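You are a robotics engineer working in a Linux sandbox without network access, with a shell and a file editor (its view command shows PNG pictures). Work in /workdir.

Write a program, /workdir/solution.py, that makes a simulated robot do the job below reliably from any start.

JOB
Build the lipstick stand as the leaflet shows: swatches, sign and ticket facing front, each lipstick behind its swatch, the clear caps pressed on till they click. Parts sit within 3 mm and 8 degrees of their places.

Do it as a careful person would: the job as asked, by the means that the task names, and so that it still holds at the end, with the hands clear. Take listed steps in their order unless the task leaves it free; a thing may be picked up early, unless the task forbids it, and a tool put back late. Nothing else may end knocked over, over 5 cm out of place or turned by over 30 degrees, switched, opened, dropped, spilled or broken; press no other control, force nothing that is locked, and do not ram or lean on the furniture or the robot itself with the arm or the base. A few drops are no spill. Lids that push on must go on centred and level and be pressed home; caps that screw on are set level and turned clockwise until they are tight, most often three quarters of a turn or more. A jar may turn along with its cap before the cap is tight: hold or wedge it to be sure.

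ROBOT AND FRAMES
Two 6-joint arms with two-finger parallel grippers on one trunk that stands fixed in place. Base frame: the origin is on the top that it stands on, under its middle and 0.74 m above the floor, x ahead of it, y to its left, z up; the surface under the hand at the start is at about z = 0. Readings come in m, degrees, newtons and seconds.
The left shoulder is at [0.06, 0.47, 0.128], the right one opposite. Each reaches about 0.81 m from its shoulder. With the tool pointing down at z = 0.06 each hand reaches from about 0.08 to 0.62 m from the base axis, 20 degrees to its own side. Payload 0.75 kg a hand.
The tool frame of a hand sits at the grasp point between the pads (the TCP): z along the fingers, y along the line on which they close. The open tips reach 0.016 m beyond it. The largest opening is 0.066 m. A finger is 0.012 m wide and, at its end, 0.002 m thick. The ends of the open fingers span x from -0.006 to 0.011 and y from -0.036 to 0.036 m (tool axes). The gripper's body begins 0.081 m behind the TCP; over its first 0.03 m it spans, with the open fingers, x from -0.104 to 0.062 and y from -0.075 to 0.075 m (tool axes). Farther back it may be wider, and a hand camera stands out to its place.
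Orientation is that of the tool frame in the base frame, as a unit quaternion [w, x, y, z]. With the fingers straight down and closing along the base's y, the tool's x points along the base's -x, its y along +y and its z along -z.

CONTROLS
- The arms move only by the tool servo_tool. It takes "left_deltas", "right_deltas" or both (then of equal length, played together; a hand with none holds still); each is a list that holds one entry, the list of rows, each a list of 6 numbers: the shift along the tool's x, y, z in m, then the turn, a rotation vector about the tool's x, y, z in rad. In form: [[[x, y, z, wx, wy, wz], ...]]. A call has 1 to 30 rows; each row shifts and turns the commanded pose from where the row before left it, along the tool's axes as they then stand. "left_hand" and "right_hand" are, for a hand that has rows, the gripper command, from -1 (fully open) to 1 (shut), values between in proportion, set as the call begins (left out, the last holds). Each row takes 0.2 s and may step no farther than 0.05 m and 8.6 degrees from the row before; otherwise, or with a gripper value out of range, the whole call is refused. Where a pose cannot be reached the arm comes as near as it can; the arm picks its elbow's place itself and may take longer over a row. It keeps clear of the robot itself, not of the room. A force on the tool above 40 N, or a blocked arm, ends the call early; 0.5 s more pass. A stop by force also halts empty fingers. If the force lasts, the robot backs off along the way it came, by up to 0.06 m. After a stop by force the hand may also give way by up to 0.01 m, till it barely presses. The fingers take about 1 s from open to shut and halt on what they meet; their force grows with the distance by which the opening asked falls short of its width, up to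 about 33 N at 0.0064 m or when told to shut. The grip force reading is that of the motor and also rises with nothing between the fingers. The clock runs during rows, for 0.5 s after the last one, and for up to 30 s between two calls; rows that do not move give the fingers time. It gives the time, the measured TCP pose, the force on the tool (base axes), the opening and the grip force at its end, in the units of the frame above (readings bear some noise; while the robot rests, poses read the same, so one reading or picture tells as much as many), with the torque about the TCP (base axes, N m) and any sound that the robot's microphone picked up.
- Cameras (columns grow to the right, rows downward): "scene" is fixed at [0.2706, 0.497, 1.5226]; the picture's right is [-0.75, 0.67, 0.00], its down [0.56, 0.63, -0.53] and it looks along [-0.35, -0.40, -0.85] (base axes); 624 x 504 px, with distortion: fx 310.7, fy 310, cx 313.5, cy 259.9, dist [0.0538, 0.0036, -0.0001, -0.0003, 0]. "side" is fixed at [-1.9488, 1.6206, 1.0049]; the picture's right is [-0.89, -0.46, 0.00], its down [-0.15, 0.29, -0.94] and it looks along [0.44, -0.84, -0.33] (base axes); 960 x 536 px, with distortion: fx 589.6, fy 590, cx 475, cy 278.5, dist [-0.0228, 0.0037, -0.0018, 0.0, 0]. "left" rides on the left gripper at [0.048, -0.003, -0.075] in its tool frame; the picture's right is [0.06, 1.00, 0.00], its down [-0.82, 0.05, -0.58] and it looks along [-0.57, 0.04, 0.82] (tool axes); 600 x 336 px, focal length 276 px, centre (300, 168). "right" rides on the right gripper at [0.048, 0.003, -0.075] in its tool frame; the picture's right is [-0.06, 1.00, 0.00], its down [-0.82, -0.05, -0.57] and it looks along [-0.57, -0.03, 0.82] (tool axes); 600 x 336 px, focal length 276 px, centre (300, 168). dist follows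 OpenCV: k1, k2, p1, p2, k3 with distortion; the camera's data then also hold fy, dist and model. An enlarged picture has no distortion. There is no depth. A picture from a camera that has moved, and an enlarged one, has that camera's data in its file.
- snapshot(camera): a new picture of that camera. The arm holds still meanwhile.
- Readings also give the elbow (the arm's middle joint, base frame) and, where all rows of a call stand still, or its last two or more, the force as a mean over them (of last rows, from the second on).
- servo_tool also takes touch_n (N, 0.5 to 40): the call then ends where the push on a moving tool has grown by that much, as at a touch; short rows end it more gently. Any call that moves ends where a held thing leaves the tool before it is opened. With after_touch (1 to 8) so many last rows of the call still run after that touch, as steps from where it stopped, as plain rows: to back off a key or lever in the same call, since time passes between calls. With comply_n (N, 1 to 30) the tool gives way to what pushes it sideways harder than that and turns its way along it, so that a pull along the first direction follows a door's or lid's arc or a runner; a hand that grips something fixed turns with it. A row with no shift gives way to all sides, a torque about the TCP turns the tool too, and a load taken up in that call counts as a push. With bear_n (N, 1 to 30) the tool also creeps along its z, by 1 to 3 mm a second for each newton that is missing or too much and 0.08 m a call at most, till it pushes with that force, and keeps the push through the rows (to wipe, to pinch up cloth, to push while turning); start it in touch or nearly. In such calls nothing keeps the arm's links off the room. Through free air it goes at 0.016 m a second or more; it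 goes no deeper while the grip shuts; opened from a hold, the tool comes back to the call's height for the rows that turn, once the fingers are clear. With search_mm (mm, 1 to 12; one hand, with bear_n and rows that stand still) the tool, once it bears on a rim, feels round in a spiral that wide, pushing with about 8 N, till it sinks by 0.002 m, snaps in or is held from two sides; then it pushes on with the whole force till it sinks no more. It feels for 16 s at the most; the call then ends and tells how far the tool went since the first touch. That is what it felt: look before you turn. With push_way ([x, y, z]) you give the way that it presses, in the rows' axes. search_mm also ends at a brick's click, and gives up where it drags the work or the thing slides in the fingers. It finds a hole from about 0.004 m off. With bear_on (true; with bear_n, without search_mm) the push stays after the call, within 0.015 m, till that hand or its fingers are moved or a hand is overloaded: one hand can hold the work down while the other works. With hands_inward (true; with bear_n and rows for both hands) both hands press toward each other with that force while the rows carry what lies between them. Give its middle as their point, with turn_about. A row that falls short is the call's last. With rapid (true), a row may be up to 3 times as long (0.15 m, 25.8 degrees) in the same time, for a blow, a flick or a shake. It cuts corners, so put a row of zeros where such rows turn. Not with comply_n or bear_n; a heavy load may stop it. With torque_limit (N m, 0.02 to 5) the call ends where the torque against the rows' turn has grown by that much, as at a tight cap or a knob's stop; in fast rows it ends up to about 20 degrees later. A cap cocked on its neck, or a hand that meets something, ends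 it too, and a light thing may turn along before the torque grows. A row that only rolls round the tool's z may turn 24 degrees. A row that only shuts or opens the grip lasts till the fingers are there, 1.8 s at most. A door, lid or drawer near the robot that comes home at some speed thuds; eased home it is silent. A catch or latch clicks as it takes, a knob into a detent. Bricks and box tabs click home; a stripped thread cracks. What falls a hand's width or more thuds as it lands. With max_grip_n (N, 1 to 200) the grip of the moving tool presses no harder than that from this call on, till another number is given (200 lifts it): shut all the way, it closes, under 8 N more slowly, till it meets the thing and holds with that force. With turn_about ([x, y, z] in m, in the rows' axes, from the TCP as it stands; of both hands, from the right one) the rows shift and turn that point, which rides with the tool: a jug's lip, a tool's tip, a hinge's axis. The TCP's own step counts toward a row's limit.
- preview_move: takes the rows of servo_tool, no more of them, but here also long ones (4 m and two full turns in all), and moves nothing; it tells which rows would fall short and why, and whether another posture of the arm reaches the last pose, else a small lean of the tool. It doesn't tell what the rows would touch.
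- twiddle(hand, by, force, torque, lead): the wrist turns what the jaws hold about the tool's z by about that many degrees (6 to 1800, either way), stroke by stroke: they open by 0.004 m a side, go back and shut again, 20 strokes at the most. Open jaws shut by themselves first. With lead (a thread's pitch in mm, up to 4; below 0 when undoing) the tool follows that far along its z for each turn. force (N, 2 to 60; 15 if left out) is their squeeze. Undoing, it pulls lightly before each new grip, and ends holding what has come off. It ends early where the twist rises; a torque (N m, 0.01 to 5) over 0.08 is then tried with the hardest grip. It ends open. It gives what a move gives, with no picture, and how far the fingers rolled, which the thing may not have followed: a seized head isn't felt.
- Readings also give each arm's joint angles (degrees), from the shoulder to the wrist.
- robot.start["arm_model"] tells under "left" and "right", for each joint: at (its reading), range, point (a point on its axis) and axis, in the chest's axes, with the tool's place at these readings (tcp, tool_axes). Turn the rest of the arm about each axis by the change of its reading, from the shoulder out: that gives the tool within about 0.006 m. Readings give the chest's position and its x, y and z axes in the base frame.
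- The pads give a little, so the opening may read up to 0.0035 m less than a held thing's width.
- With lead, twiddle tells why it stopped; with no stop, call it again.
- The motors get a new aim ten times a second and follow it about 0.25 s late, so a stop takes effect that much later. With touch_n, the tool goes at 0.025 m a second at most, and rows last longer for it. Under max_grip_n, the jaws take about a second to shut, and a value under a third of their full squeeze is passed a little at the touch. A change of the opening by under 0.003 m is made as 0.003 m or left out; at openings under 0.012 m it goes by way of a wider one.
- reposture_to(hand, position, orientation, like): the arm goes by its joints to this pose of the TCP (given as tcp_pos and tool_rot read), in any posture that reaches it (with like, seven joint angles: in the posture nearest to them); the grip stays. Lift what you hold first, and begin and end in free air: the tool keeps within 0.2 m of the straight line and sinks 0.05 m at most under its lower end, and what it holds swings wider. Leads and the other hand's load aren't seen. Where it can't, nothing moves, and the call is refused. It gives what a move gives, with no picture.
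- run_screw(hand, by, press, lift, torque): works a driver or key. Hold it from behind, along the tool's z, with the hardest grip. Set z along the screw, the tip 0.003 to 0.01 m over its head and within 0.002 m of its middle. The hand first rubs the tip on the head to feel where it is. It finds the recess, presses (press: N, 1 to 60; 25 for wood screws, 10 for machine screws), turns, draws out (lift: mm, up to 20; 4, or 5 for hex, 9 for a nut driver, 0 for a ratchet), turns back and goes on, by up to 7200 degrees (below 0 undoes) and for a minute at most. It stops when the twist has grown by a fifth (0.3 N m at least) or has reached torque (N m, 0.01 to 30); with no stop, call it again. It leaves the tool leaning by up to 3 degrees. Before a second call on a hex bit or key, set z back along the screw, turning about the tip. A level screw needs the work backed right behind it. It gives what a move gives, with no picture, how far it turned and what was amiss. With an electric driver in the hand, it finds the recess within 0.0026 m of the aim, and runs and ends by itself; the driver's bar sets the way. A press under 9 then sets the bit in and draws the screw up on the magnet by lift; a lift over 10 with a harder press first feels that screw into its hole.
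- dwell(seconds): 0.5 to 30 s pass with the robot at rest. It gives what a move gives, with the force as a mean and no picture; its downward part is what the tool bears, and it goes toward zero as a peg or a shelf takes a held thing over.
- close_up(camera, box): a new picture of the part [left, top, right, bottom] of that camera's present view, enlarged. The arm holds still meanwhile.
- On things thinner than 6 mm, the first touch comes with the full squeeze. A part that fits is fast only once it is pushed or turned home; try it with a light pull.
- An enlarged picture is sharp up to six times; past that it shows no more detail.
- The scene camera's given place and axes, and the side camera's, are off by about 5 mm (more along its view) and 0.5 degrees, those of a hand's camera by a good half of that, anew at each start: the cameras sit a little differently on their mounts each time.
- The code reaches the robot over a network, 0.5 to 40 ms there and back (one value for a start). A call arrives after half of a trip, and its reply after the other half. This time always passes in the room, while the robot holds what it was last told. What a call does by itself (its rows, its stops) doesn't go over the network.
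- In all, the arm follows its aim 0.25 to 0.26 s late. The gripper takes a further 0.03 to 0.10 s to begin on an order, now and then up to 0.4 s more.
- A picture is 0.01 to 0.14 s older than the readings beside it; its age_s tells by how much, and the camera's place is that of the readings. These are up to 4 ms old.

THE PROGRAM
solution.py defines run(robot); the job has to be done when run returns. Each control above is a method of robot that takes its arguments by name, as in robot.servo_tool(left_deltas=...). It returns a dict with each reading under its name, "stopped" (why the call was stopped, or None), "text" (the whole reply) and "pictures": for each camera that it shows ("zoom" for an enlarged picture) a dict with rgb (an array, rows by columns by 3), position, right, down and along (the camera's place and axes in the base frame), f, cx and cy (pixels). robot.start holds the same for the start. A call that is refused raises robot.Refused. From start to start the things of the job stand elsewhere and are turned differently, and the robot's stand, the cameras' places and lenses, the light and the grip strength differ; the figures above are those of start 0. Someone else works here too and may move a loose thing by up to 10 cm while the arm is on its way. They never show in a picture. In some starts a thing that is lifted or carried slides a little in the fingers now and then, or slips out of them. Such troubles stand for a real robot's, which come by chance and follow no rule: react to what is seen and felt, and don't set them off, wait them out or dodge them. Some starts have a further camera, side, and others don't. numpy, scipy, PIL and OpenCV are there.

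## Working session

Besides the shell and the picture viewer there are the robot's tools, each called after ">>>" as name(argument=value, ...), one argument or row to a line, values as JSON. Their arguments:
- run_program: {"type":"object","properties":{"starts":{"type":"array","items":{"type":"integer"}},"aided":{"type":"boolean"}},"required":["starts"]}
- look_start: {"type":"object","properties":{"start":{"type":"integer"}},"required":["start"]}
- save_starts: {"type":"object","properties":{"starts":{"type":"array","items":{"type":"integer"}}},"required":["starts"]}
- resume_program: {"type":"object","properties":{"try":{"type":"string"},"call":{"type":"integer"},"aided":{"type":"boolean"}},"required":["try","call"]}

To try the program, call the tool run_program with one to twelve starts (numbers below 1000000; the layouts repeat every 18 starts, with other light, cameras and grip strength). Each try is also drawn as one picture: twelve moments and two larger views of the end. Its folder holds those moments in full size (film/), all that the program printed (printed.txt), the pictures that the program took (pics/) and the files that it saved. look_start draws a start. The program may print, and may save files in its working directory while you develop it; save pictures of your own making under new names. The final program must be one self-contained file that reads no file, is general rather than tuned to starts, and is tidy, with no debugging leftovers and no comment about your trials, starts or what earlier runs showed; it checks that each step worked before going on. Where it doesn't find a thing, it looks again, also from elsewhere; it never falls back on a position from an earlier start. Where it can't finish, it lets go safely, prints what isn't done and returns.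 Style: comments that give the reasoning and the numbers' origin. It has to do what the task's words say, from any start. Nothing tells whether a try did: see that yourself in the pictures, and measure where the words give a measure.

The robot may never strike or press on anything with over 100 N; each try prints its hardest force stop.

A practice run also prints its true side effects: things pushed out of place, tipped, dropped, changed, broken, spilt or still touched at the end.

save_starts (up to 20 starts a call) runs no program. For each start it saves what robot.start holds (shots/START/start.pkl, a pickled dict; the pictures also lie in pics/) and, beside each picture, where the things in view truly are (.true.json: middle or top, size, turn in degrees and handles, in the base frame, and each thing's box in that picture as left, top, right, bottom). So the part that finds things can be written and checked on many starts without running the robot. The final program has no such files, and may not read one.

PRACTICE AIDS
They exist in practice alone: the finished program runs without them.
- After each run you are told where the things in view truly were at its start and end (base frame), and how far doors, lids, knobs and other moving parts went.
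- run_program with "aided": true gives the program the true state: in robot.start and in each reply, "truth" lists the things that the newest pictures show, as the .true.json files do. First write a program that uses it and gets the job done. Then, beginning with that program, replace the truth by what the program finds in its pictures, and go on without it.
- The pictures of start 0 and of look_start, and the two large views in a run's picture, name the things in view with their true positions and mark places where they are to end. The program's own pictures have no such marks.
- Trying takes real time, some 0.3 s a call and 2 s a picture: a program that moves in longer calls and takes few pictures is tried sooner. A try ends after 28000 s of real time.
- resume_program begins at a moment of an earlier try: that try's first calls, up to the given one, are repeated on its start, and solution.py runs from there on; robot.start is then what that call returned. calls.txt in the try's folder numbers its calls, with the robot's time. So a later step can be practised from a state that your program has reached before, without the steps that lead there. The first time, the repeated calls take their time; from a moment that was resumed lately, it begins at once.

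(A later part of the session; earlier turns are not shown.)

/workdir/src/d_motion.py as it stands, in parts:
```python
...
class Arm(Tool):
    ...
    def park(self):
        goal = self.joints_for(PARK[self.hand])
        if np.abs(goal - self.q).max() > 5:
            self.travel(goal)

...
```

```bash
cd /workdir
grep -h SOUND runs/020_start*/log.txt | cut -c1-200 | head; grep -n "STEP 11" runs/020_start9/log.txt; awk '/STEP 11/{f=1} f' runs/020_start9/log.txt | head -75 | cut -c1-190
```

```text
[545 907s] SOUND heard: snap
[684 1124s] SOUND heard: pop
[711 1108s] SOUND heard: snap
[817 1293s] SOUND heard: snap
[617 949s] SOUND heard: snap
668:[558 869s] STEP 11 cap of the back left lipstick
[558 869s] STEP 11 cap of the back left lipstick
[558 869s] read cap [-0.23 -0.18 -0.16] -0->-0
[558 869s] read cap [-0.25 -0.21 -0.19] 1->1
[558 869s] read cap [-0.27 -0.23 -0.22] -1->-1
[558 869s] read cap [-0.25 -0.22 -0.2 ] -1->-1
[558 869s] read cap [-0.22 -0.19 -0.17] 1->1
[558 869s] read cap [-0.26 -0.21 -0.21] -1->-1
[558 869s] choose cap [105.03 -99.12  -0.01] right toolz [ 0.34  0.   -0.94] toolx [-0.94  0.   -0.34] w=21 spin 165 t=0.6
[559 871s] grip right 39.0 -> 39.6 0.1
[560 877s] follow_chain right 17 dq [ 0.06  0.23 -0.22  0.15 -0.4  -0.15] mm [ 0.25  2.54 -0.4 ] F [0.9, 0.2, 2.2] w=39.6
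[561 877s]   track right f=784 cap True 0.84 n=145 z=1.2 [-0.47 -0.14 -0.3   0.    0.03 -0.05]
[562 879s] slide right 4 dq [ 0.05  0.03 -0.21 -0.09  0.26  0.12] mm [-0.11  0.26  0.71] F [1.4, 0.5, 2.8] w=39.6
[562 879s] settle right 0 calls [-0.04  0.34  0.73 -0.02  0.34  0.76]
[563 879s]   track right f=666 cap True 0.82 n=146 z=0.8 [-0.06 -0.2  -0.1  -0.02  0.   -0.01]
[564 881s] slide right 5 dq [-0.15  0.06 -0.25 -0.08  0.2   0.08] mm [1.29 0.6  0.66] F [1.2, 1.7, 3.9] w=39.6
[566 882s] settle right 2 calls [-0.42 -0.04 -0.07 -0.46 -0.03 -0.03]
[567 884s] grip right 0.0 -> 19.8 29.1
[568 885s] slide right 6 dq [ 0.04 -0.11  0.03  0.13  0.14 -0.08] mm [-0.83 -0.32  0.75] F [0.5, -0.8, -5.8] w=19.8
[570 893s] follow_chain right 24 dq [-0.21  0.02  0.47 -0.2  -0.42 -0.02] mm [ 2.36 -1.21 -2.62] F [-6.8, -11.6, -2.7] w=19.5
[571 894s] slide right 1 dq [ 0.15  0.14 -0.59 -0.07  0.52 -0.27] mm [-0.91  0.69  1.83] F [7.5, 15.4, 4.5] w=19.5
[572 894s]   track right f=425 lipstick True 1.00 n=52 z=2.7 [0.74 1.32 0.96 0.05 0.33 0.15]
[572 894s]   track right f=425 cap True 0.92 n=104 z=0.8 [-0.16  0.75 -0.29  0.16 -0.02  0.01]
[572 894s] best_views 59 doubt 0.77 t=0.2
[573 898s] follow_chain left 16 dq [ 0.47 -0.31  0.15 -0.04  0.05 -0.01] mm [2.02 2.97 1.44] F [-4.8, 4.9, -1.1] w=66.0
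[574 898s]   track left f=707 lipstick True 0.94 n=47 z=1.1 [ 0.97 -0.18 -0.22 -0.01 -0.09  0.08]
[574 898s]   track left f=707 cap True 0.90 n=91 z=0.7 [-0.34  0.01  0.34 -0.01  0.06 -0.07]
[574 898s] best_views 43 doubt 0.39 t=0.2
[575 905s] follow_chain left 25 dq [ 0.29 -0.15  0.09 -0.74 -0.6   1.02] mm [ 0.17 -0.2  -0.53] F [-1.6, 6.0, -1.0] w=66.0
[576 905s]   track left f=666 lipstick True 1.00 n=44 z=2.3 [ 1.78  0.07  0.35  0.05 -0.2   0.19]
[576 905s]   track left f=666 cap True 0.96 n=82 z=0.4 [-0.01  0.03  0.1   0.06 -0.05  0.  ]
[578 913s] follow_chain left 34 dq [-0.04  0.5  -0.29  0.45  0.28  0.11] mm [ 1.18  1.28 -0.6 ] F [6.0, -1.3, 2.2] w=66.0
[579 914s] slide right 2 dq [ 0.03 -0.15 -0.15 -0.07  0.3  -0.01] mm [-0.34 -0.65  2.09] F [6.2, 15.1, 3.6] w=19.5
[590 922s] settle right 11 calls [-0.16 -0.36 -0.7 ]
[591 924s] peck right 3 dq [-0.02  0.15  0.14  0.03  0.23 -0.14] mm [-0.44 -0.93 -2.6 ] F [-5.7, -10.0, -3.1] w=19.5
[591 924s] PECK True
[592 925s] slide right 3 dq [-0.15  0.31 -0.85  0.08  0.9  -0.2 ] mm [ 1.14 -0.76  1.41] F [7.8, 15.9, 2.4] w=19.5
[595 927s] settle right 3 calls [ 0.86 -1.68  1.2 ]
[596 928s] peck right 3 dq [-0.01 -0.47  0.   -0.    0.15  0.01] mm [-0.26 -0.87  4.4 ] F [-2.9, -6.8, 3.3] w=19.5
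[597 929s] peck right 3 dq [-0.01 -0.75  0.12 -0.01 -0.24  0.03] mm [ 0.02 -0.21  6.81] F [-3.9, -5.3, 6.3] w=19.5
[598 930s] peck right 1 dq [ 0.03 -0.08 -0.2   0.1   0.14 -0.08] mm [-0.43  0.37  1.81] F [4.5, 9.6, -0.9] w=19.5
[598 930s] PECK False
[599 931s] slide right 2 dq [-0.02 -0.42  1.02 -0.07 -0.36  0.43] mm [-0.9  -2.25 -1.87] F [0.0, -1.3, 3.2] w=19.5
[602 934s] settle right 3 calls [-0.89 -0.85 -0.24]
[603 935s] peck right 3 dq [-0.07 -0.52  0.12  0.07 -0.18  0.07] mm [ 0.31 -0.46  4.41] F [-5.2, -9.1, 2.4] w=19.5
[604 936s] peck right 3 dq [ 0.02 -0.63 -0.14 -0.08  0.14  0.01] mm [-0.09 -0.51  6.91] F [-1.8, -2.3, 6.3] w=19.5
[605 937s] peck right 1 dq [ 0.04 -0.33 -0.06  0.01 -0.02 -0.08] mm [-0.32  0.13  3.6 ] F [5.9, 9.4, 0.2] w=19.5
[605 937s] PECK False
[606 938s] slide right 2 dq [-0.19 -0.1   0.47  0.18 -0.21  0.06] mm [ 0.56 -1.47 -1.92] F [1.9, 3.6, 4.7] w=19.5
[609 940s] settle right 3 calls [-0.33 -0.58 -2.51]
[610 941s] peck right 3 dq [ 0.02 -0.3  -0.03 -0.1  -0.15  0.06] mm [0.29 0.3  3.31] F [-1.8, -0.7, 3.4] w=19.5
[611 942s] peck right 3 dq [ 0.03  0.29 -0.14  0.08  0.16 -0.  ] mm [-0.4   0.39 -2.16] F [-4.2, -7.7, -1.5] w=19.5
[611 942s] PECK True
[612 944s] slide right 4 dq [-0.03 -0.15 -0.14  0.03  0.3  -0.17] mm [-0.02 -0.69  2.04] F [7.8, 13.8, 2.8] w=19.5
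[613 945s] press 4 dq [ 0.02 -0.16  0.4  -0.15  0.05  0.44] mm [-0.58 -1.73 -0.92] F [3.8, 9.0, 12.5] w=19.5
[614 946s] press 8 dq [-0.07 -0.11  0.29  0.1   0.23  0.04] mm [-0.73 -2.08 -1.01] F [3.8, 7.9, 14.7] w=19.5
[615 947s] press 12 dq [-0.   -0.2   0.47 -0.08  0.5   0.17] mm [-1.58 -3.63 -1.43] F [0.5, 0.7, 16.9] w=19.5
[616 948s] press 16 dq [-0.02 -0.13  0.34  0.    0.65  0.22] mm [-1.66 -3.64 -1.42] F [2.4, 4.1, 20.3] w=19.5
[617 949s] SOUND heard: snap
[617 949s] press 20 dq [-0.09 -0.11  0.46  0.1   0.73  0.14] mm [-1.91 -4.54 -2.52] F [3.8, 6.6, 27.2] w=19.5
[618 950s] press 24 dq [-0.09 -0.03  0.96  0.2   1.07  0.21] mm [-3.95 -7.48 -6.71] F [-0.5, 0.0, 25.8] w=19.5
[619 950s] press 28 dq [-0.16 -0.09  1.03  0.4   1.35  0.07] mm [-4.68 -8.8  -7.  ] F [-0.8, -1.3, 28.9] w=19.5
[620 952s] press 32 dq [-0.16  0.52  0.97  0.68  1.7  -0.05] mm [ -6.29  -9.48 -12.85] F [1.0, 3.2, 29.9] w=19.5
[620 952s] HOME False
[620 952s] seat error cap 11.97 -11.77 3.3
[621 955s] slide right 12 dq [ 0.11 -0.12  0.67 -0.08 -0.28  0.27] mm [-1.19 -0.45 -2.58] F [-6.4, -13.4, -5.4] w=19.5
[622 956s] slide right 2 dq [-0.02 -0.23  0.26  0.12  0.21 -0.  ] mm [-0.98 -1.43  0.29] F [6.3, 13.9, 4.3] w=19.5
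[623 956s]   track right f=523 lipstick False 0.24 n=37 z=0.6 [ 0.  0.  0.  0. -0. -0.]
[623 956s]   track right f=523 cap True 0.70 n=104 z=2.2 [-2.36 -0.32 -3.52  0.02 -0.84  0.31]
[623 956s] best_views 66 doubt 0.85 t=0.2
[624 963s] follow_chain left 21 dq [ 0.12 -0.32  0.36 -0.26 -0.13 -0.74] mm [-0.11  0.82  1.53] F [-7.4, 5.3, -1.5] w=66.0
[625 963s]   track left f=593 lipstick True 0.92 n=12 z=0.8 [-0.26 -2.28  0.75 -2.18 -1.17  0.2 ]
[625 963s]   track left f=593 cap True 0.75 n=72 z=2.7 [ 7.96 -1.61 14.88 -1.91 -6.83 -0.61]
[625 963s] best_views 57 doubt 6.93 t=0.2
[626 966s] follow_chain left 11 dq [-0.09  0.23 -0.36 -0.26  0.3  -0.11] mm [-1.02 -0.95  0.21] F [-6.7, 3.9, -2.8] w=66.0
[627 966s]   track left f=276 lipstick True 0.69 n=58 z=2.9 [-2.69  3.09 -1.62  2.93 -0.03  0.03]
```

```bash
cd /workdir && wc -l src/*.py && ls
```

```text
  162 src/a_base.py
  275 src/b_shapes.py
  364 src/c_filter.py
  278 src/d_motion.py
  137 src/e_cell.py
  299 src/f_find.py
  374 src/g_job.py
 1889 total
a1.py
a2.py
a3.py
a4.py
a5.py
build.py
dev.py
devwrap.py
explore.py
f1.py
f2.py
f3.py
f4.py
f5.py
f6.py
kin.py
mo.py
mont.py
old
pics
runs
shots
sim1.py
solution.py
src
start0
tmp
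tools.py
v1.py
v2.py
v3.py
v4.py
v5.py
x0.py
x1.py
x2.py
x3.py
x4.py
x5.py
```

```bash
cd /workdir && cat src/a_base.py src/b_shapes.py
```

```text
"""Builds the lipstick stand of the leaflet, step by step.

The arms are soft and their readings are degrees off, while the parts fit with under a millimetre
of play. So the program keeps one Kalman filter over the errors of both arms and the poses of all
parts, and feeds it by fitting the parts' edges to the pictures of the two hand cameras. Every
grip, and every insertion, is aimed from a picture taken just before it and checked after it.

Units are metres, radians inside formulas and degrees for joints and the named angles. Sizes of
the parts and of the gripper were measured on enlarged pictures of them.
"""
import functools
import itertools

import cv2
import numpy as np
from scipy.optimize import linear_sum_assignment
from scipy.sparse.csgraph import dijkstra
from scipy.spatial.transform import Rotation

# ----------------------------------------------------------------------------------------------
# Poses and the arm's kinematics
# ----------------------------------------------------------------------------------------------
MM = 0.001
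HANDS = ("left", "right")
UP = np.array([0.0, 0.0, 1.0])
DOWN = np.diag([-1.0, 1.0, -1.0])  # the tool pointing down, its camera toward the robot
norm = np.linalg.norm
inv = np.linalg.inv


def turn(axis, degrees):
    """Rotation matrix about x, y or z (0, 1, 2); for an array of angles, a stack of them."""
    a = np.radians(degrees)
    R = np.zeros(np.shape(a) + (3, 3))
    i, j = (axis + 1) % 3, (axis + 2) % 3
    R[..., axis, axis] = 1
    R[..., i, i] = R[..., j, j] = np.cos(a)
    R[..., j, i] = np.sin(a)
    R[..., i, j] = -np.sin(a)
    return R


def pose(p=(0, 0, 0), R=np.eye(3)):
    """A pose as a 4 x 4 matrix; for stacks of positions or rotations, a stack of them."""
    M = np.zeros(np.broadcast_shapes(np.shape(p)[:-1], R.shape[:-2]) + (4, 4))
    M[..., :3, :3], M[..., :3, 3], M[..., 3, 3] = R, p, 1
    return M


def nudge(step):
    """The pose of a step given as shift and rotation vector."""
    return pose(step[:3], Rotation.from_rotvec(step[3:]).as_matrix())


def step_of(M):
    return np.r_[M[:3, 3], Rotation.from_matrix(M[:3, :3]).as_rotvec()]


def place(M, points):
    """Points of a pose's frame in the outer frame; a stack of poses gives a stack of point sets."""
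    shift = M[:3, 3] if M.ndim == 2 else M[..., None, :3, 3]
    return np.asarray(points) @ np.swapaxes(M[..., :3, :3], -1, -2) + shift


def raised(M, height):
    return pose(np.multiply.outer(height, UP)) @ M


def dot(a, b):
    return np.einsum("...i,...i->...", a, b)


def unit(v):
    v = np.asarray(v, float)
    return v / np.sqrt(dot(v, v) + 1e-24)[..., None]


def heading(M):
    return np.degrees(np.arctan2(M[1, 0], M[0, 0]))


def lean(M):
    """Degrees between a pose's z axis and the vertical."""
    return np.degrees(np.arccos(np.clip(M[2, 2], -1, 1)))


def twists(M):
    """The motions (velocity at the base origin, spin) of six small steps along a pose's axes."""
    R = M[:3, :3]
    return np.block([[R, np.cross(M[:3, 3], R.T).T], [np.zeros((3, 3)), R]])


def rigid(position, axes):
    """A pose from rounded axes, given as rows."""
    return pose(position, Rotation.from_matrix(np.transpose(axes)).as_matrix())


# Link lengths as arm_model gives them. Joints here are waist, shoulder, elbow, forearm roll,
# wrist bend and wrist roll, counted alike for both arms; base is the pose of the shoulder.
SHOULDER = {"left": pose((0.06, 0.47, 0.128)), "right": pose((0.06, -0.47, 0.128))}
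UPPER_ARM, ELBOW_OFFSET, FOREARM, HAND = 0.3, 0.06, 0.3, 0.1997
JOINT_AXES = (2, 1, 1, 2, 1, 2)


def links(base, q):
    """Rotations and points of the six joints, and the TCP; q may be a stack of postures."""
    q = np.asarray(q, float)
    turns = [base[:3, :3]] + [turn(axis, q[..., i]) for i, axis in enumerate(JOINT_AXES)]
    Rs = list(itertools.accumulate(turns, np.matmul))[1:]
    shoulder = np.broadcast_to(base[:3, 3], q.shape[:-1] + (3,))
    elbow = shoulder + Rs[1] @ [ELBOW_OFFSET, 0, UPPER_ARM]
    wrist = elbow + Rs[2][..., 2] * FOREARM
    return Rs, [shoulder, shoulder, elbow, wrist, wrist, wrist], wrist + Rs[5][..., 2] * HAND


def forward(base, q):
    Rs, _, tcp = links(base, q)
    return pose(tcp, Rs[5])


def inverse(base, M):
    """Joint angles, elbow up, for a tool pose or a stack of them. Out of reach the arm is straight."""
    M = inv(base) @ M
    w = M[..., :3, 3] - M[..., :3, 2] * HAND
    upper, offset = np.hypot(UPPER_ARM, ELBOW_OFFSET), np.arctan2(ELBOW_OFFSET, UPPER_ARM)
    bend = np.arccos(np.clip(((w * w).sum(-1) - upper ** 2 - FOREARM ** 2) / (2 * upper * FOREARM), -1, 1))
    rise = (np.arctan2(np.hypot(w[..., 0], w[..., 1]), w[..., 2]) - offset
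            - np.arctan2(FOREARM * np.sin(bend), upper + FOREARM * np.cos(bend)))
    arm = np.degrees([np.arctan2(w[..., 1], w[..., 0]), rise, bend + offset])
    W = np.swapaxes(turn(2, arm[0]) @ turn(1, arm[1] + arm[2]), -1, -2) @ M[..., :3, :3]
    wrist = np.degrees([np.arctan2(W[..., 1, 2], W[..., 0, 2]), np.arccos(np.clip(W[..., 2, 2], -1, 1)),
                        np.arctan2(W[..., 2, 1], -W[..., 2, 0])])
    return np.stack([*arm, *wrist], -1)


def joint_twists(base, q):
    """The tool's motion for one degree of each joint, in the form of twists()."""
    Rs, points, _ = links(base, q)
    axes = np.array([R[:, a] for R, a in zip(Rs, JOINT_AXES)])
    return np.radians(np.hstack([np.cross(points, axes), axes]).T)


def point_motion(W, points):
    """How points move with the twists that are the columns of W: points by 3 by columns."""
    return W[:3] + np.swapaxes(np.cross(W[3:].T, np.asarray(points)[:, None]), 1, 2)


def weight_moments(q):
    """The moment of the arm's weight about each joint, in kg m. The masses at the elbow, the wrist
    and the TCP are estimates; what counts is how the moments change with the posture."""
    _, points, tcp = links(pose(), q + np.vstack([np.zeros(6), np.eye(6)]))
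    heights = (0.8 * points[2] + 1.2 * points[3] + 0.45 * tcp)[:, 2]
    return np.degrees(heights[1:] - heights[0])


def joint_room(q):
    """Degrees that a posture has to spare. The bounds lie inside the joints' ranges and keep off the
    stretched elbow (11) and wrist (0); rolled far, the hand's large bracket nears the forearm."""
    room = np.minimum(q - [-120, -70, 22, -130, 15, -168], [120, 66, 165, 130, 120, 168] - q).min(-1)
    return np.minimum(room, np.interp(np.abs(q[..., 5]), (80, 130), (120, 95)) - q[..., 4])


# ----------------------------------------------------------------------------------------------
# Shapes: solids for clearance and hiding, edges for finding and fitting
# ----------------------------------------------------------------------------------------------
# How an edge shows: as any change, as a dark outline, as a dark opening, as a faint fold.
ANY, DARK, HOLE, CREASE = range(4)
# The columns of an edge sample. A cylinder's flank is kept as a point on its axis and a radius.
POINT, TANGENT, FACE1, FACE2, KIND, NUMBER, RADIUS = slice(0, 3), slice(3, 6), slice(6, 9), slice(9, 12), 12, 13, 14


class Shape:
    """A rigid thing in its own frame. Sizes are passed in millimetres and kept in metres."""

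    def __init__(self, clear=False):
        self.boxes, self.cylinders, self.clear = [], [], clear
        self.edges = np.zeros((0, 15))

    def add_edge(self, points, tangent, face1, face2, kind, radius=0):
        vectors = [np.broadcast_to(unit(v), points.shape) for v in (tangent, face1, face2)]
        number = self.edges[-1, NUMBER] + 1 if len(self.edges) else 0
        rows = np.hstack([points * MM, *vectors, np.tile([kind, number, radius * MM], (len(points), 1))])
        self.edges = np.vstack([self.edges, rows])

    def line(self, a, b, face1, face2, kind=ANY, trim=1.5, radius=0):
        a, b = np.array(a, float), np.array(b, float)
        length = norm(b - a)
        trim = min(trim, 0.35 * length)
        along = np.linspace(trim, length - trim, int(np.clip(length / 2, 2, 50)))
        self.add_edge(a + along[:, None] * unit(b - a), b - a, face1, face2, kind, radius)

    def ring(self, centre, radius, face=UP, kind=ANY):
        """A circle round a vertical axis: a rim of a cylinder, or (HOLE) of an opening."""
        a = np.linspace(0, 2 * np.pi, 32, endpoint=False)
        for out in np.split(np.c_[np.cos(a), np.sin(a), 0 * a], 4):
            self.add_edge(centre + radius * out, np.cross(UP, out), face, -out if kind == HOLE else out, kind)

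    def slot(self, x, y, z, width, length):
        corners = np.array([(-1, -1, 0), (1, -1, 0), (1, 1, 0), (-1, 1, 0)]) * [width / 2, length / 2, 0] + [x, y, z]
        for a, b in zip(corners, np.roll(corners, -1, 0)):
            self.line(a, b, UP, np.cross(UP, b - a), HOLE)

    def imprint(self, xs, y, zs):
        """A printed rectangle on a face that looks to the front."""
        corners = np.array([(xs[0], y, zs[0]), (xs[1], y, zs[0]), (xs[1], y, zs[1]), (xs[0], y, zs[1])])
        for a, b in zip(corners, np.roll(corners, -1, 0)):
            self.line(a, b, (0, -1, 0), 0 * UP)

    def prism(self, outline, axis, low, high, kind=ANY, trim=1.5):
        """The edges of an anticlockwise outline that is drawn out along an axis."""
        along = np.eye(3)[axis]
        corners = np.array(outline, float) @ np.eye(3)[[(axis + 1) % 3, (axis + 2) % 3]]
        sides = np.roll(corners, -1, 0) - corners
        normals = np.cross(sides, along)
        for k, corner in enumerate(corners):
            for level, face in ((low, -along), (high, along)):
                start = corner + level * along
                self.line(start, start + sides[k], face, normals[k], kind, trim)
            if trim < 2 and sides[k] @ normals[k - 1] < 0:  # a wide trim marks rounded corners
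                self.line(corner + low * along, corner + high * along, normals[k - 1], normals[k], kind)

    def box(self, xs, ys, zs):
        self.boxes.append(np.array([xs, ys, zs], float).T * MM)
        return self

    def block(self, width, depth, low, high, kind=ANY, trim=1.5):
        x, y = width / 2, depth / 2
        self.prism([(-x, -y), (x, -y), (x, y), (-x, y)], 2, low, high, kind, trim)
        return self.box((-x, x), (-y, y), (low, high))

    def cylinder(self, radius, low, high):
        self.cylinders.append((radius * MM, low * MM, high * MM))
        return self

    def flanks(self, radius, low, high):
        for side in (-1, 1):
            self.line((0, 0, low), (0, 0, high), 0 * UP, 0 * UP, radius=side * radius)

    def seen_from(self, eye, edges):
        """For an eye in the shape's frame, or a column of eyes: where those edge samples lie, which
        of them face it, and which are mere folds between two faces that it both sees."""
        sight, radius, hole = eye - edges[:, POINT], edges[:, RADIUS], edges[:, KIND] == HOLE
        grazing = 0.03 * np.sqrt(dot(sight, sight))
        front1, front2 = (dot(sight, edges[:, face]) > grazing for face in (FACE1, FACE2))
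        points, facing = np.broadcast_to(edges[:, POINT], sight.shape), front1 | (front2 & ~hole)
        if radius.any():
            x, y = sight[..., 0], sight[..., 1]
            angle = np.arctan2(y, x) + np.arccos(np.clip(radius / (np.hypot(x, y) + 1e-9), -1, 1))
            points = points + radius[:, None] * np.stack([np.cos(angle), np.sin(angle), 0 * x], -1)
            facing = np.where(radius != 0, np.hypot(x, y) > 2 * np.abs(radius), facing)
        return points, facing, front1 & front2 & ~hole

    def distance(self, points):
        """Signed distance of points from the solids."""
        gaps = [np.maximum(low - points, points - high) for low, high in self.boxes]
        for radius, low, high in self.cylinders:
            z = points[..., 2]
            gaps.append(np.stack([norm(points[..., :2], axis=-1) - radius, low - z, z - high], -1))
        return np.min([norm(np.maximum(g, 0), axis=-1) + np.minimum(g.max(-1), 0) for g in gaps], 0)

    def hides(self, eye, points, grow):
        """Which points lie behind the solids, grown by that much, as seen from the eye."""
        ray = points - eye + 1e-12
        hidden = np.zeros(ray.shape[:-1], bool)
        for low, high in self.boxes:
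            t0, t1 = (low - grow - eye) / ray, (high + grow - eye) / ray
            hidden |= np.maximum(np.minimum(t0, t1).max(-1), 0) < np.minimum(np.maximum(t0, t1).min(-1), 1)
        for radius, low, high in self.cylinders:
            a, b, c = ((u * v)[..., :2].sum(-1) for u, v in ((ray, ray), (ray, eye), (eye, eye)))
            half = np.sqrt(np.maximum(b * b - a * (c - (radius + grow) ** 2), 0))
            t0, t1 = (low - grow - eye[..., 2]) / ray[..., 2], (high + grow - eye[..., 2]) / ray[..., 2]
            enter = np.maximum((-b - half) / a, np.minimum(t0, t1))
            leave = np.minimum((-b + half) / a, np.maximum(t0, t1))
            hidden |= np.maximum(enter, 0) < np.minimum(leave, 1)
        return hidden

    def pieces(self):
        """The corner points of each solid."""
        around = turn(2, np.arange(0, 360, 30))[:, :, 0]
        return ([np.array(list(itertools.product(*box.T))) for box in self.boxes]
                + [np.vstack([r * around + low * UP, r * around + high * UP]) for r, low, high in self.cylinders])

    def corners(self):
        return np.vstack(self.pieces())

    def bounds(self):
        return self.corners.min(0), self.corners.max(0)

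    def skin(self):
        """Points on the shape, close enough together to stand for it in a test of clearance."""
        straight = self.edges[(self.edges[:, KIND] != HOLE) & (self.edges[:, RADIUS] == 0), POINT]
        return np.vstack([self.corners, straight[::len(straight) // 70 + 1]])


# A part's frame has x to the right, y to the back and z up as the stand is seen from the front.
PLINTH_TOP, PANEL_X, PANEL_Y, TICKET_Y, CUP_X, CUP_Y = 22, 85, 25, -66, 75, -58.5
LOW_STEP, HIGH_STEP, NOTCH = (0, -34, 16), (0, 8, 56), (0, 41.5, 80)  # where parts rest on a panel
HOLE_PITCH, HOLE_FLOOR, COLLAR = 45, 4, 32  # in a bar, and the height of a lipstick's case
TICKET_DEPTH, CUP_DEPTH, RACK_TOP = 10, 5, 18


def plinth_shape():
    s = Shape().block(220, 170, 2, PLINTH_TOP, DARK, trim=6)
    for side in (-1, 1):
        s.slot(side * PANEL_X, PANEL_Y, PLINTH_TOP, 6.9, 81)
        s.ring((side * CUP_X, CUP_Y, PLINTH_TOP), 18.8, kind=HOLE)
    s.slot(0, TICKET_Y, PLINTH_TOP, 71.5, 4.4)
    return s


def panel_shape():
    """The origin is on the shoulder, over the middle of the tenon."""
    s = Shape()
    s.prism([(-55, 0), (-40, 0), (-40, -14), (40, -14), (40, 0), (55, 0), (55, 110), (43.7, 110), (43.7, 90),
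             (39.3, 90), (39.3, 110), (29, 110), (29, 56), (16, 56), (16, 70.5), (0, 70.5), (0, 56), (-13, 56),
             (-13, 16), (-26, 16), (-26, 30.5), (-42, 30.5), (-42, 16), (-55, 16)], 0, -3, 3)
    for ys, zs in (((-40, 40), (-14, 16)), ((-55, 55), (0, 16)), ((-42, -26), (0, 30.5)), ((-13, 55), (0, 56)),
                   ((0, 16), (0, 70.5)), ((29, 55), (0, 110))):
        s.box((-3, 3), ys, zs)
    return s


def bar_shape():
    s = Shape().block(200, 38, 0, 16, trim=4)
    for x in (-HOLE_PITCH, 0, HOLE_PITCH):
        s.ring((x, 0, 15.7), 11.3, kind=HOLE)
        s.imprint((x - 16.5, x + 16.5), -19, (2, 14))
    for side in (-1, 1):
        s.slot(side * PANEL_X, 0, 15.6, 7.7, 17.8)
    return s


def sign_shape():
    """Its two slits straddle the panels' posts."""
    s = Shape().box((-100, 100), (-1.5, 1.5), (0, 85))
    slit = [(side * PANEL_X + dx, z) for side in (1, -1) for dx, z in ((3.75, 0), (3.75, 10), (-3.75, 10), (-3.75, 0))]
    outline = [(-100, 82), (-97, 85), (97, 85), (100, 82), (100, 0), *slit, (-100, 0)]
    s.prism([(z, x) for x, z in outline], 1, -1.5, 1.5)
    s.imprint((-96, 96), -1.5, (29, 82.5))
    return s


def lipstick_shape():
    s = Shape().cylinder(10, 0, COLLAR).cylinder(8, COLLAR, 48).cylinder(6, 48, 68)
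    for radius, low, high in ((10, 0, COLLAR), (8, COLLAR + 2, 48), (6, 50, 59)):
        s.flanks(radius, low, high)
    s.ring((0, 0, 0), 10, -UP)
    s.ring((0, 0, COLLAR), 10)
    s.ring((0, 0, 48), 8)
    return s


def cap_shape():
    s = Shape(clear=True).cylinder(10.5, 0, 43)
    for radius, top in ((10.5, 43), (8.5, 41)):  # the bore shows more strongly than the outside
        s.flanks(radius, 0, top)
        s.ring((0, 0, 0), radius, -UP)
        s.ring((0, 0, top), radius)
    return s


def cup_shape():
    s = Shape().cylinder(17.8, 0, 42)
    s.flanks(17.8, 0, 42)
    s.ring((0, 0, 0), 17.8, -UP)
    s.ring((0, 0, 42), 17.8)
    s.ring((0, 0, 41.5), 15, kind=HOLE)
    return s


PLINTH, PANEL, BAR, SIGN = plinth_shape(), panel_shape(), bar_shape(), sign_shape()
LIPSTICK, CAP, CUP = lipstick_shape(), cap_shape(), cup_shape()
TICKET = Shape().block(70, 3, 0, 40)

PINCH = np.array([3, 0, 10]) * MM  # the fingers touch with their last 12 mm; this is the middle of that
# The edges of a finger that its own camera sees against the room: the near outer edge, the tip of
# the inner face and that face's far edge, each with its outward side. y counts from the inner face.
FINGER_EDGES = (((8.3, 1.9, 15.6), (14, 13.9, -12.4), (1, 0, 1)),
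                ((8.3, 0, 15.6), (-1.5, 0, 15.7), (0, -1, 0)),
                ((-1.5, 0, 15.7), (-19.5, 5, -33.9), (0, -1, 0)))
# Convex pieces of a finger (blade, knuckle, root), as sections: z, x from, x to, y from, y to.
FINGER_PIECES = (((16.2, -2, 8.5, 0, 1.8), (-35, -18.5, 21, 4, 16.5)),
                 ((-27, 12, 22, 3, 15), (-36, 12, 27.5, 3, 18), (-46, 8, 27, 3, 18)),
                 ((-35, -18.5, 21, 4, 16.5), (-52, -22, 22, 4, 40), (-62, -22, 22, 4, 40)))
# Sections that enclose the whole finger, and balls (x, y, z, radius) that enclose the rest of the
# hand: rail, camera, the large bracket opposite it, motor and wrist.
FINGER_HULL = np.array([(-81, -22, 22, 0, 22), (-60, -22, 27, 4, 19), (-35, -20, 27.5, 4, 18),
                        (-12, -12, 16, 2, 13), (16, -2, 8.5, 0, 2)])
HAND_BALLS = MM * np.array([(x, y, -98, 18) for x in (-9, 9) for y in range(-60, 61, 20)]
                           + [(49, 0, -84, 17), (34, 0, -96, 14), (-84, -12, -126, 27), (-84, 12, -126, 27),
                              (-48, 0, -135, 24), (0, 0, -130, 33), (0, 0, -165, 35), (0, 0, -200, 42)])


def finger_shape(width):
    s = Shape()
    for side in (-1, 1):
        mirror, half = np.array([1, side, 1]), np.array([0, width / MM / 2, 0])
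        for a, b, out in FINGER_EDGES:
            a, b, out = (a + half) * mirror, (b + half) * mirror, out * mirror
            for start, end in ((a, (a + b) / 2), ((a + b) / 2, b)):
                s.line(start, end, out, out, DARK, trim=1)
    return s


def finger_sections(levels):
    return zip(levels, *(np.interp(levels, FINGER_HULL[:, 0], column) for column in FINGER_HULL.T[1:]))


def hand_shape(width):
    """The hand as solids, for the other arm to keep off and to look past."""
    s = Shape().box((-27, 27), (-78, 78), (-116, -81)).box((27, 66), (-17, 17), (-110, -67))
    s.box((-111, 0), (-39, 39), (-160, -99)).cylinder(42, -240, -110)
    sections, half = list(finger_sections((16, 9, 1, -9, -21, -36, -81))), width / MM / 2
    for (top, _, _, inner, _), (bottom, x0, x1, _, outer) in zip(sections, sections[1:]):
        s.box((x0, x1), (half + inner, half + outer), (bottom, top))
        s.box((x0, x1), (-half - outer, -half - inner), (bottom, top))
    return s


def finger_pieces(width):
    """The corner points of each convex piece of both fingers, in the tool frame."""
    return [np.array([(x * MM, side * (y * MM + width / 2), z * MM)
                      for z, x0, x1, y0, y1 in piece for x in (x0, x1) for y in (y0, y1)])
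            for side in (-1, 1) for piece in FINGER_PIECES]


def finger_points(width):
    """Points over the surface of both fingers, in the tool frame."""
    sections = finger_sections((16, 11, 5, -2, -10, -19, -29, -40, -52, -66))
    one = MM * np.array([(x, y, z) for z, x0, x1, y0, y1 in sections
                         for x in np.linspace(x0, x1, 4) for y in (y0, y1)]) + [0, width / 2, 0]
    return np.vstack([one, one * [1, -1, 1]])
```

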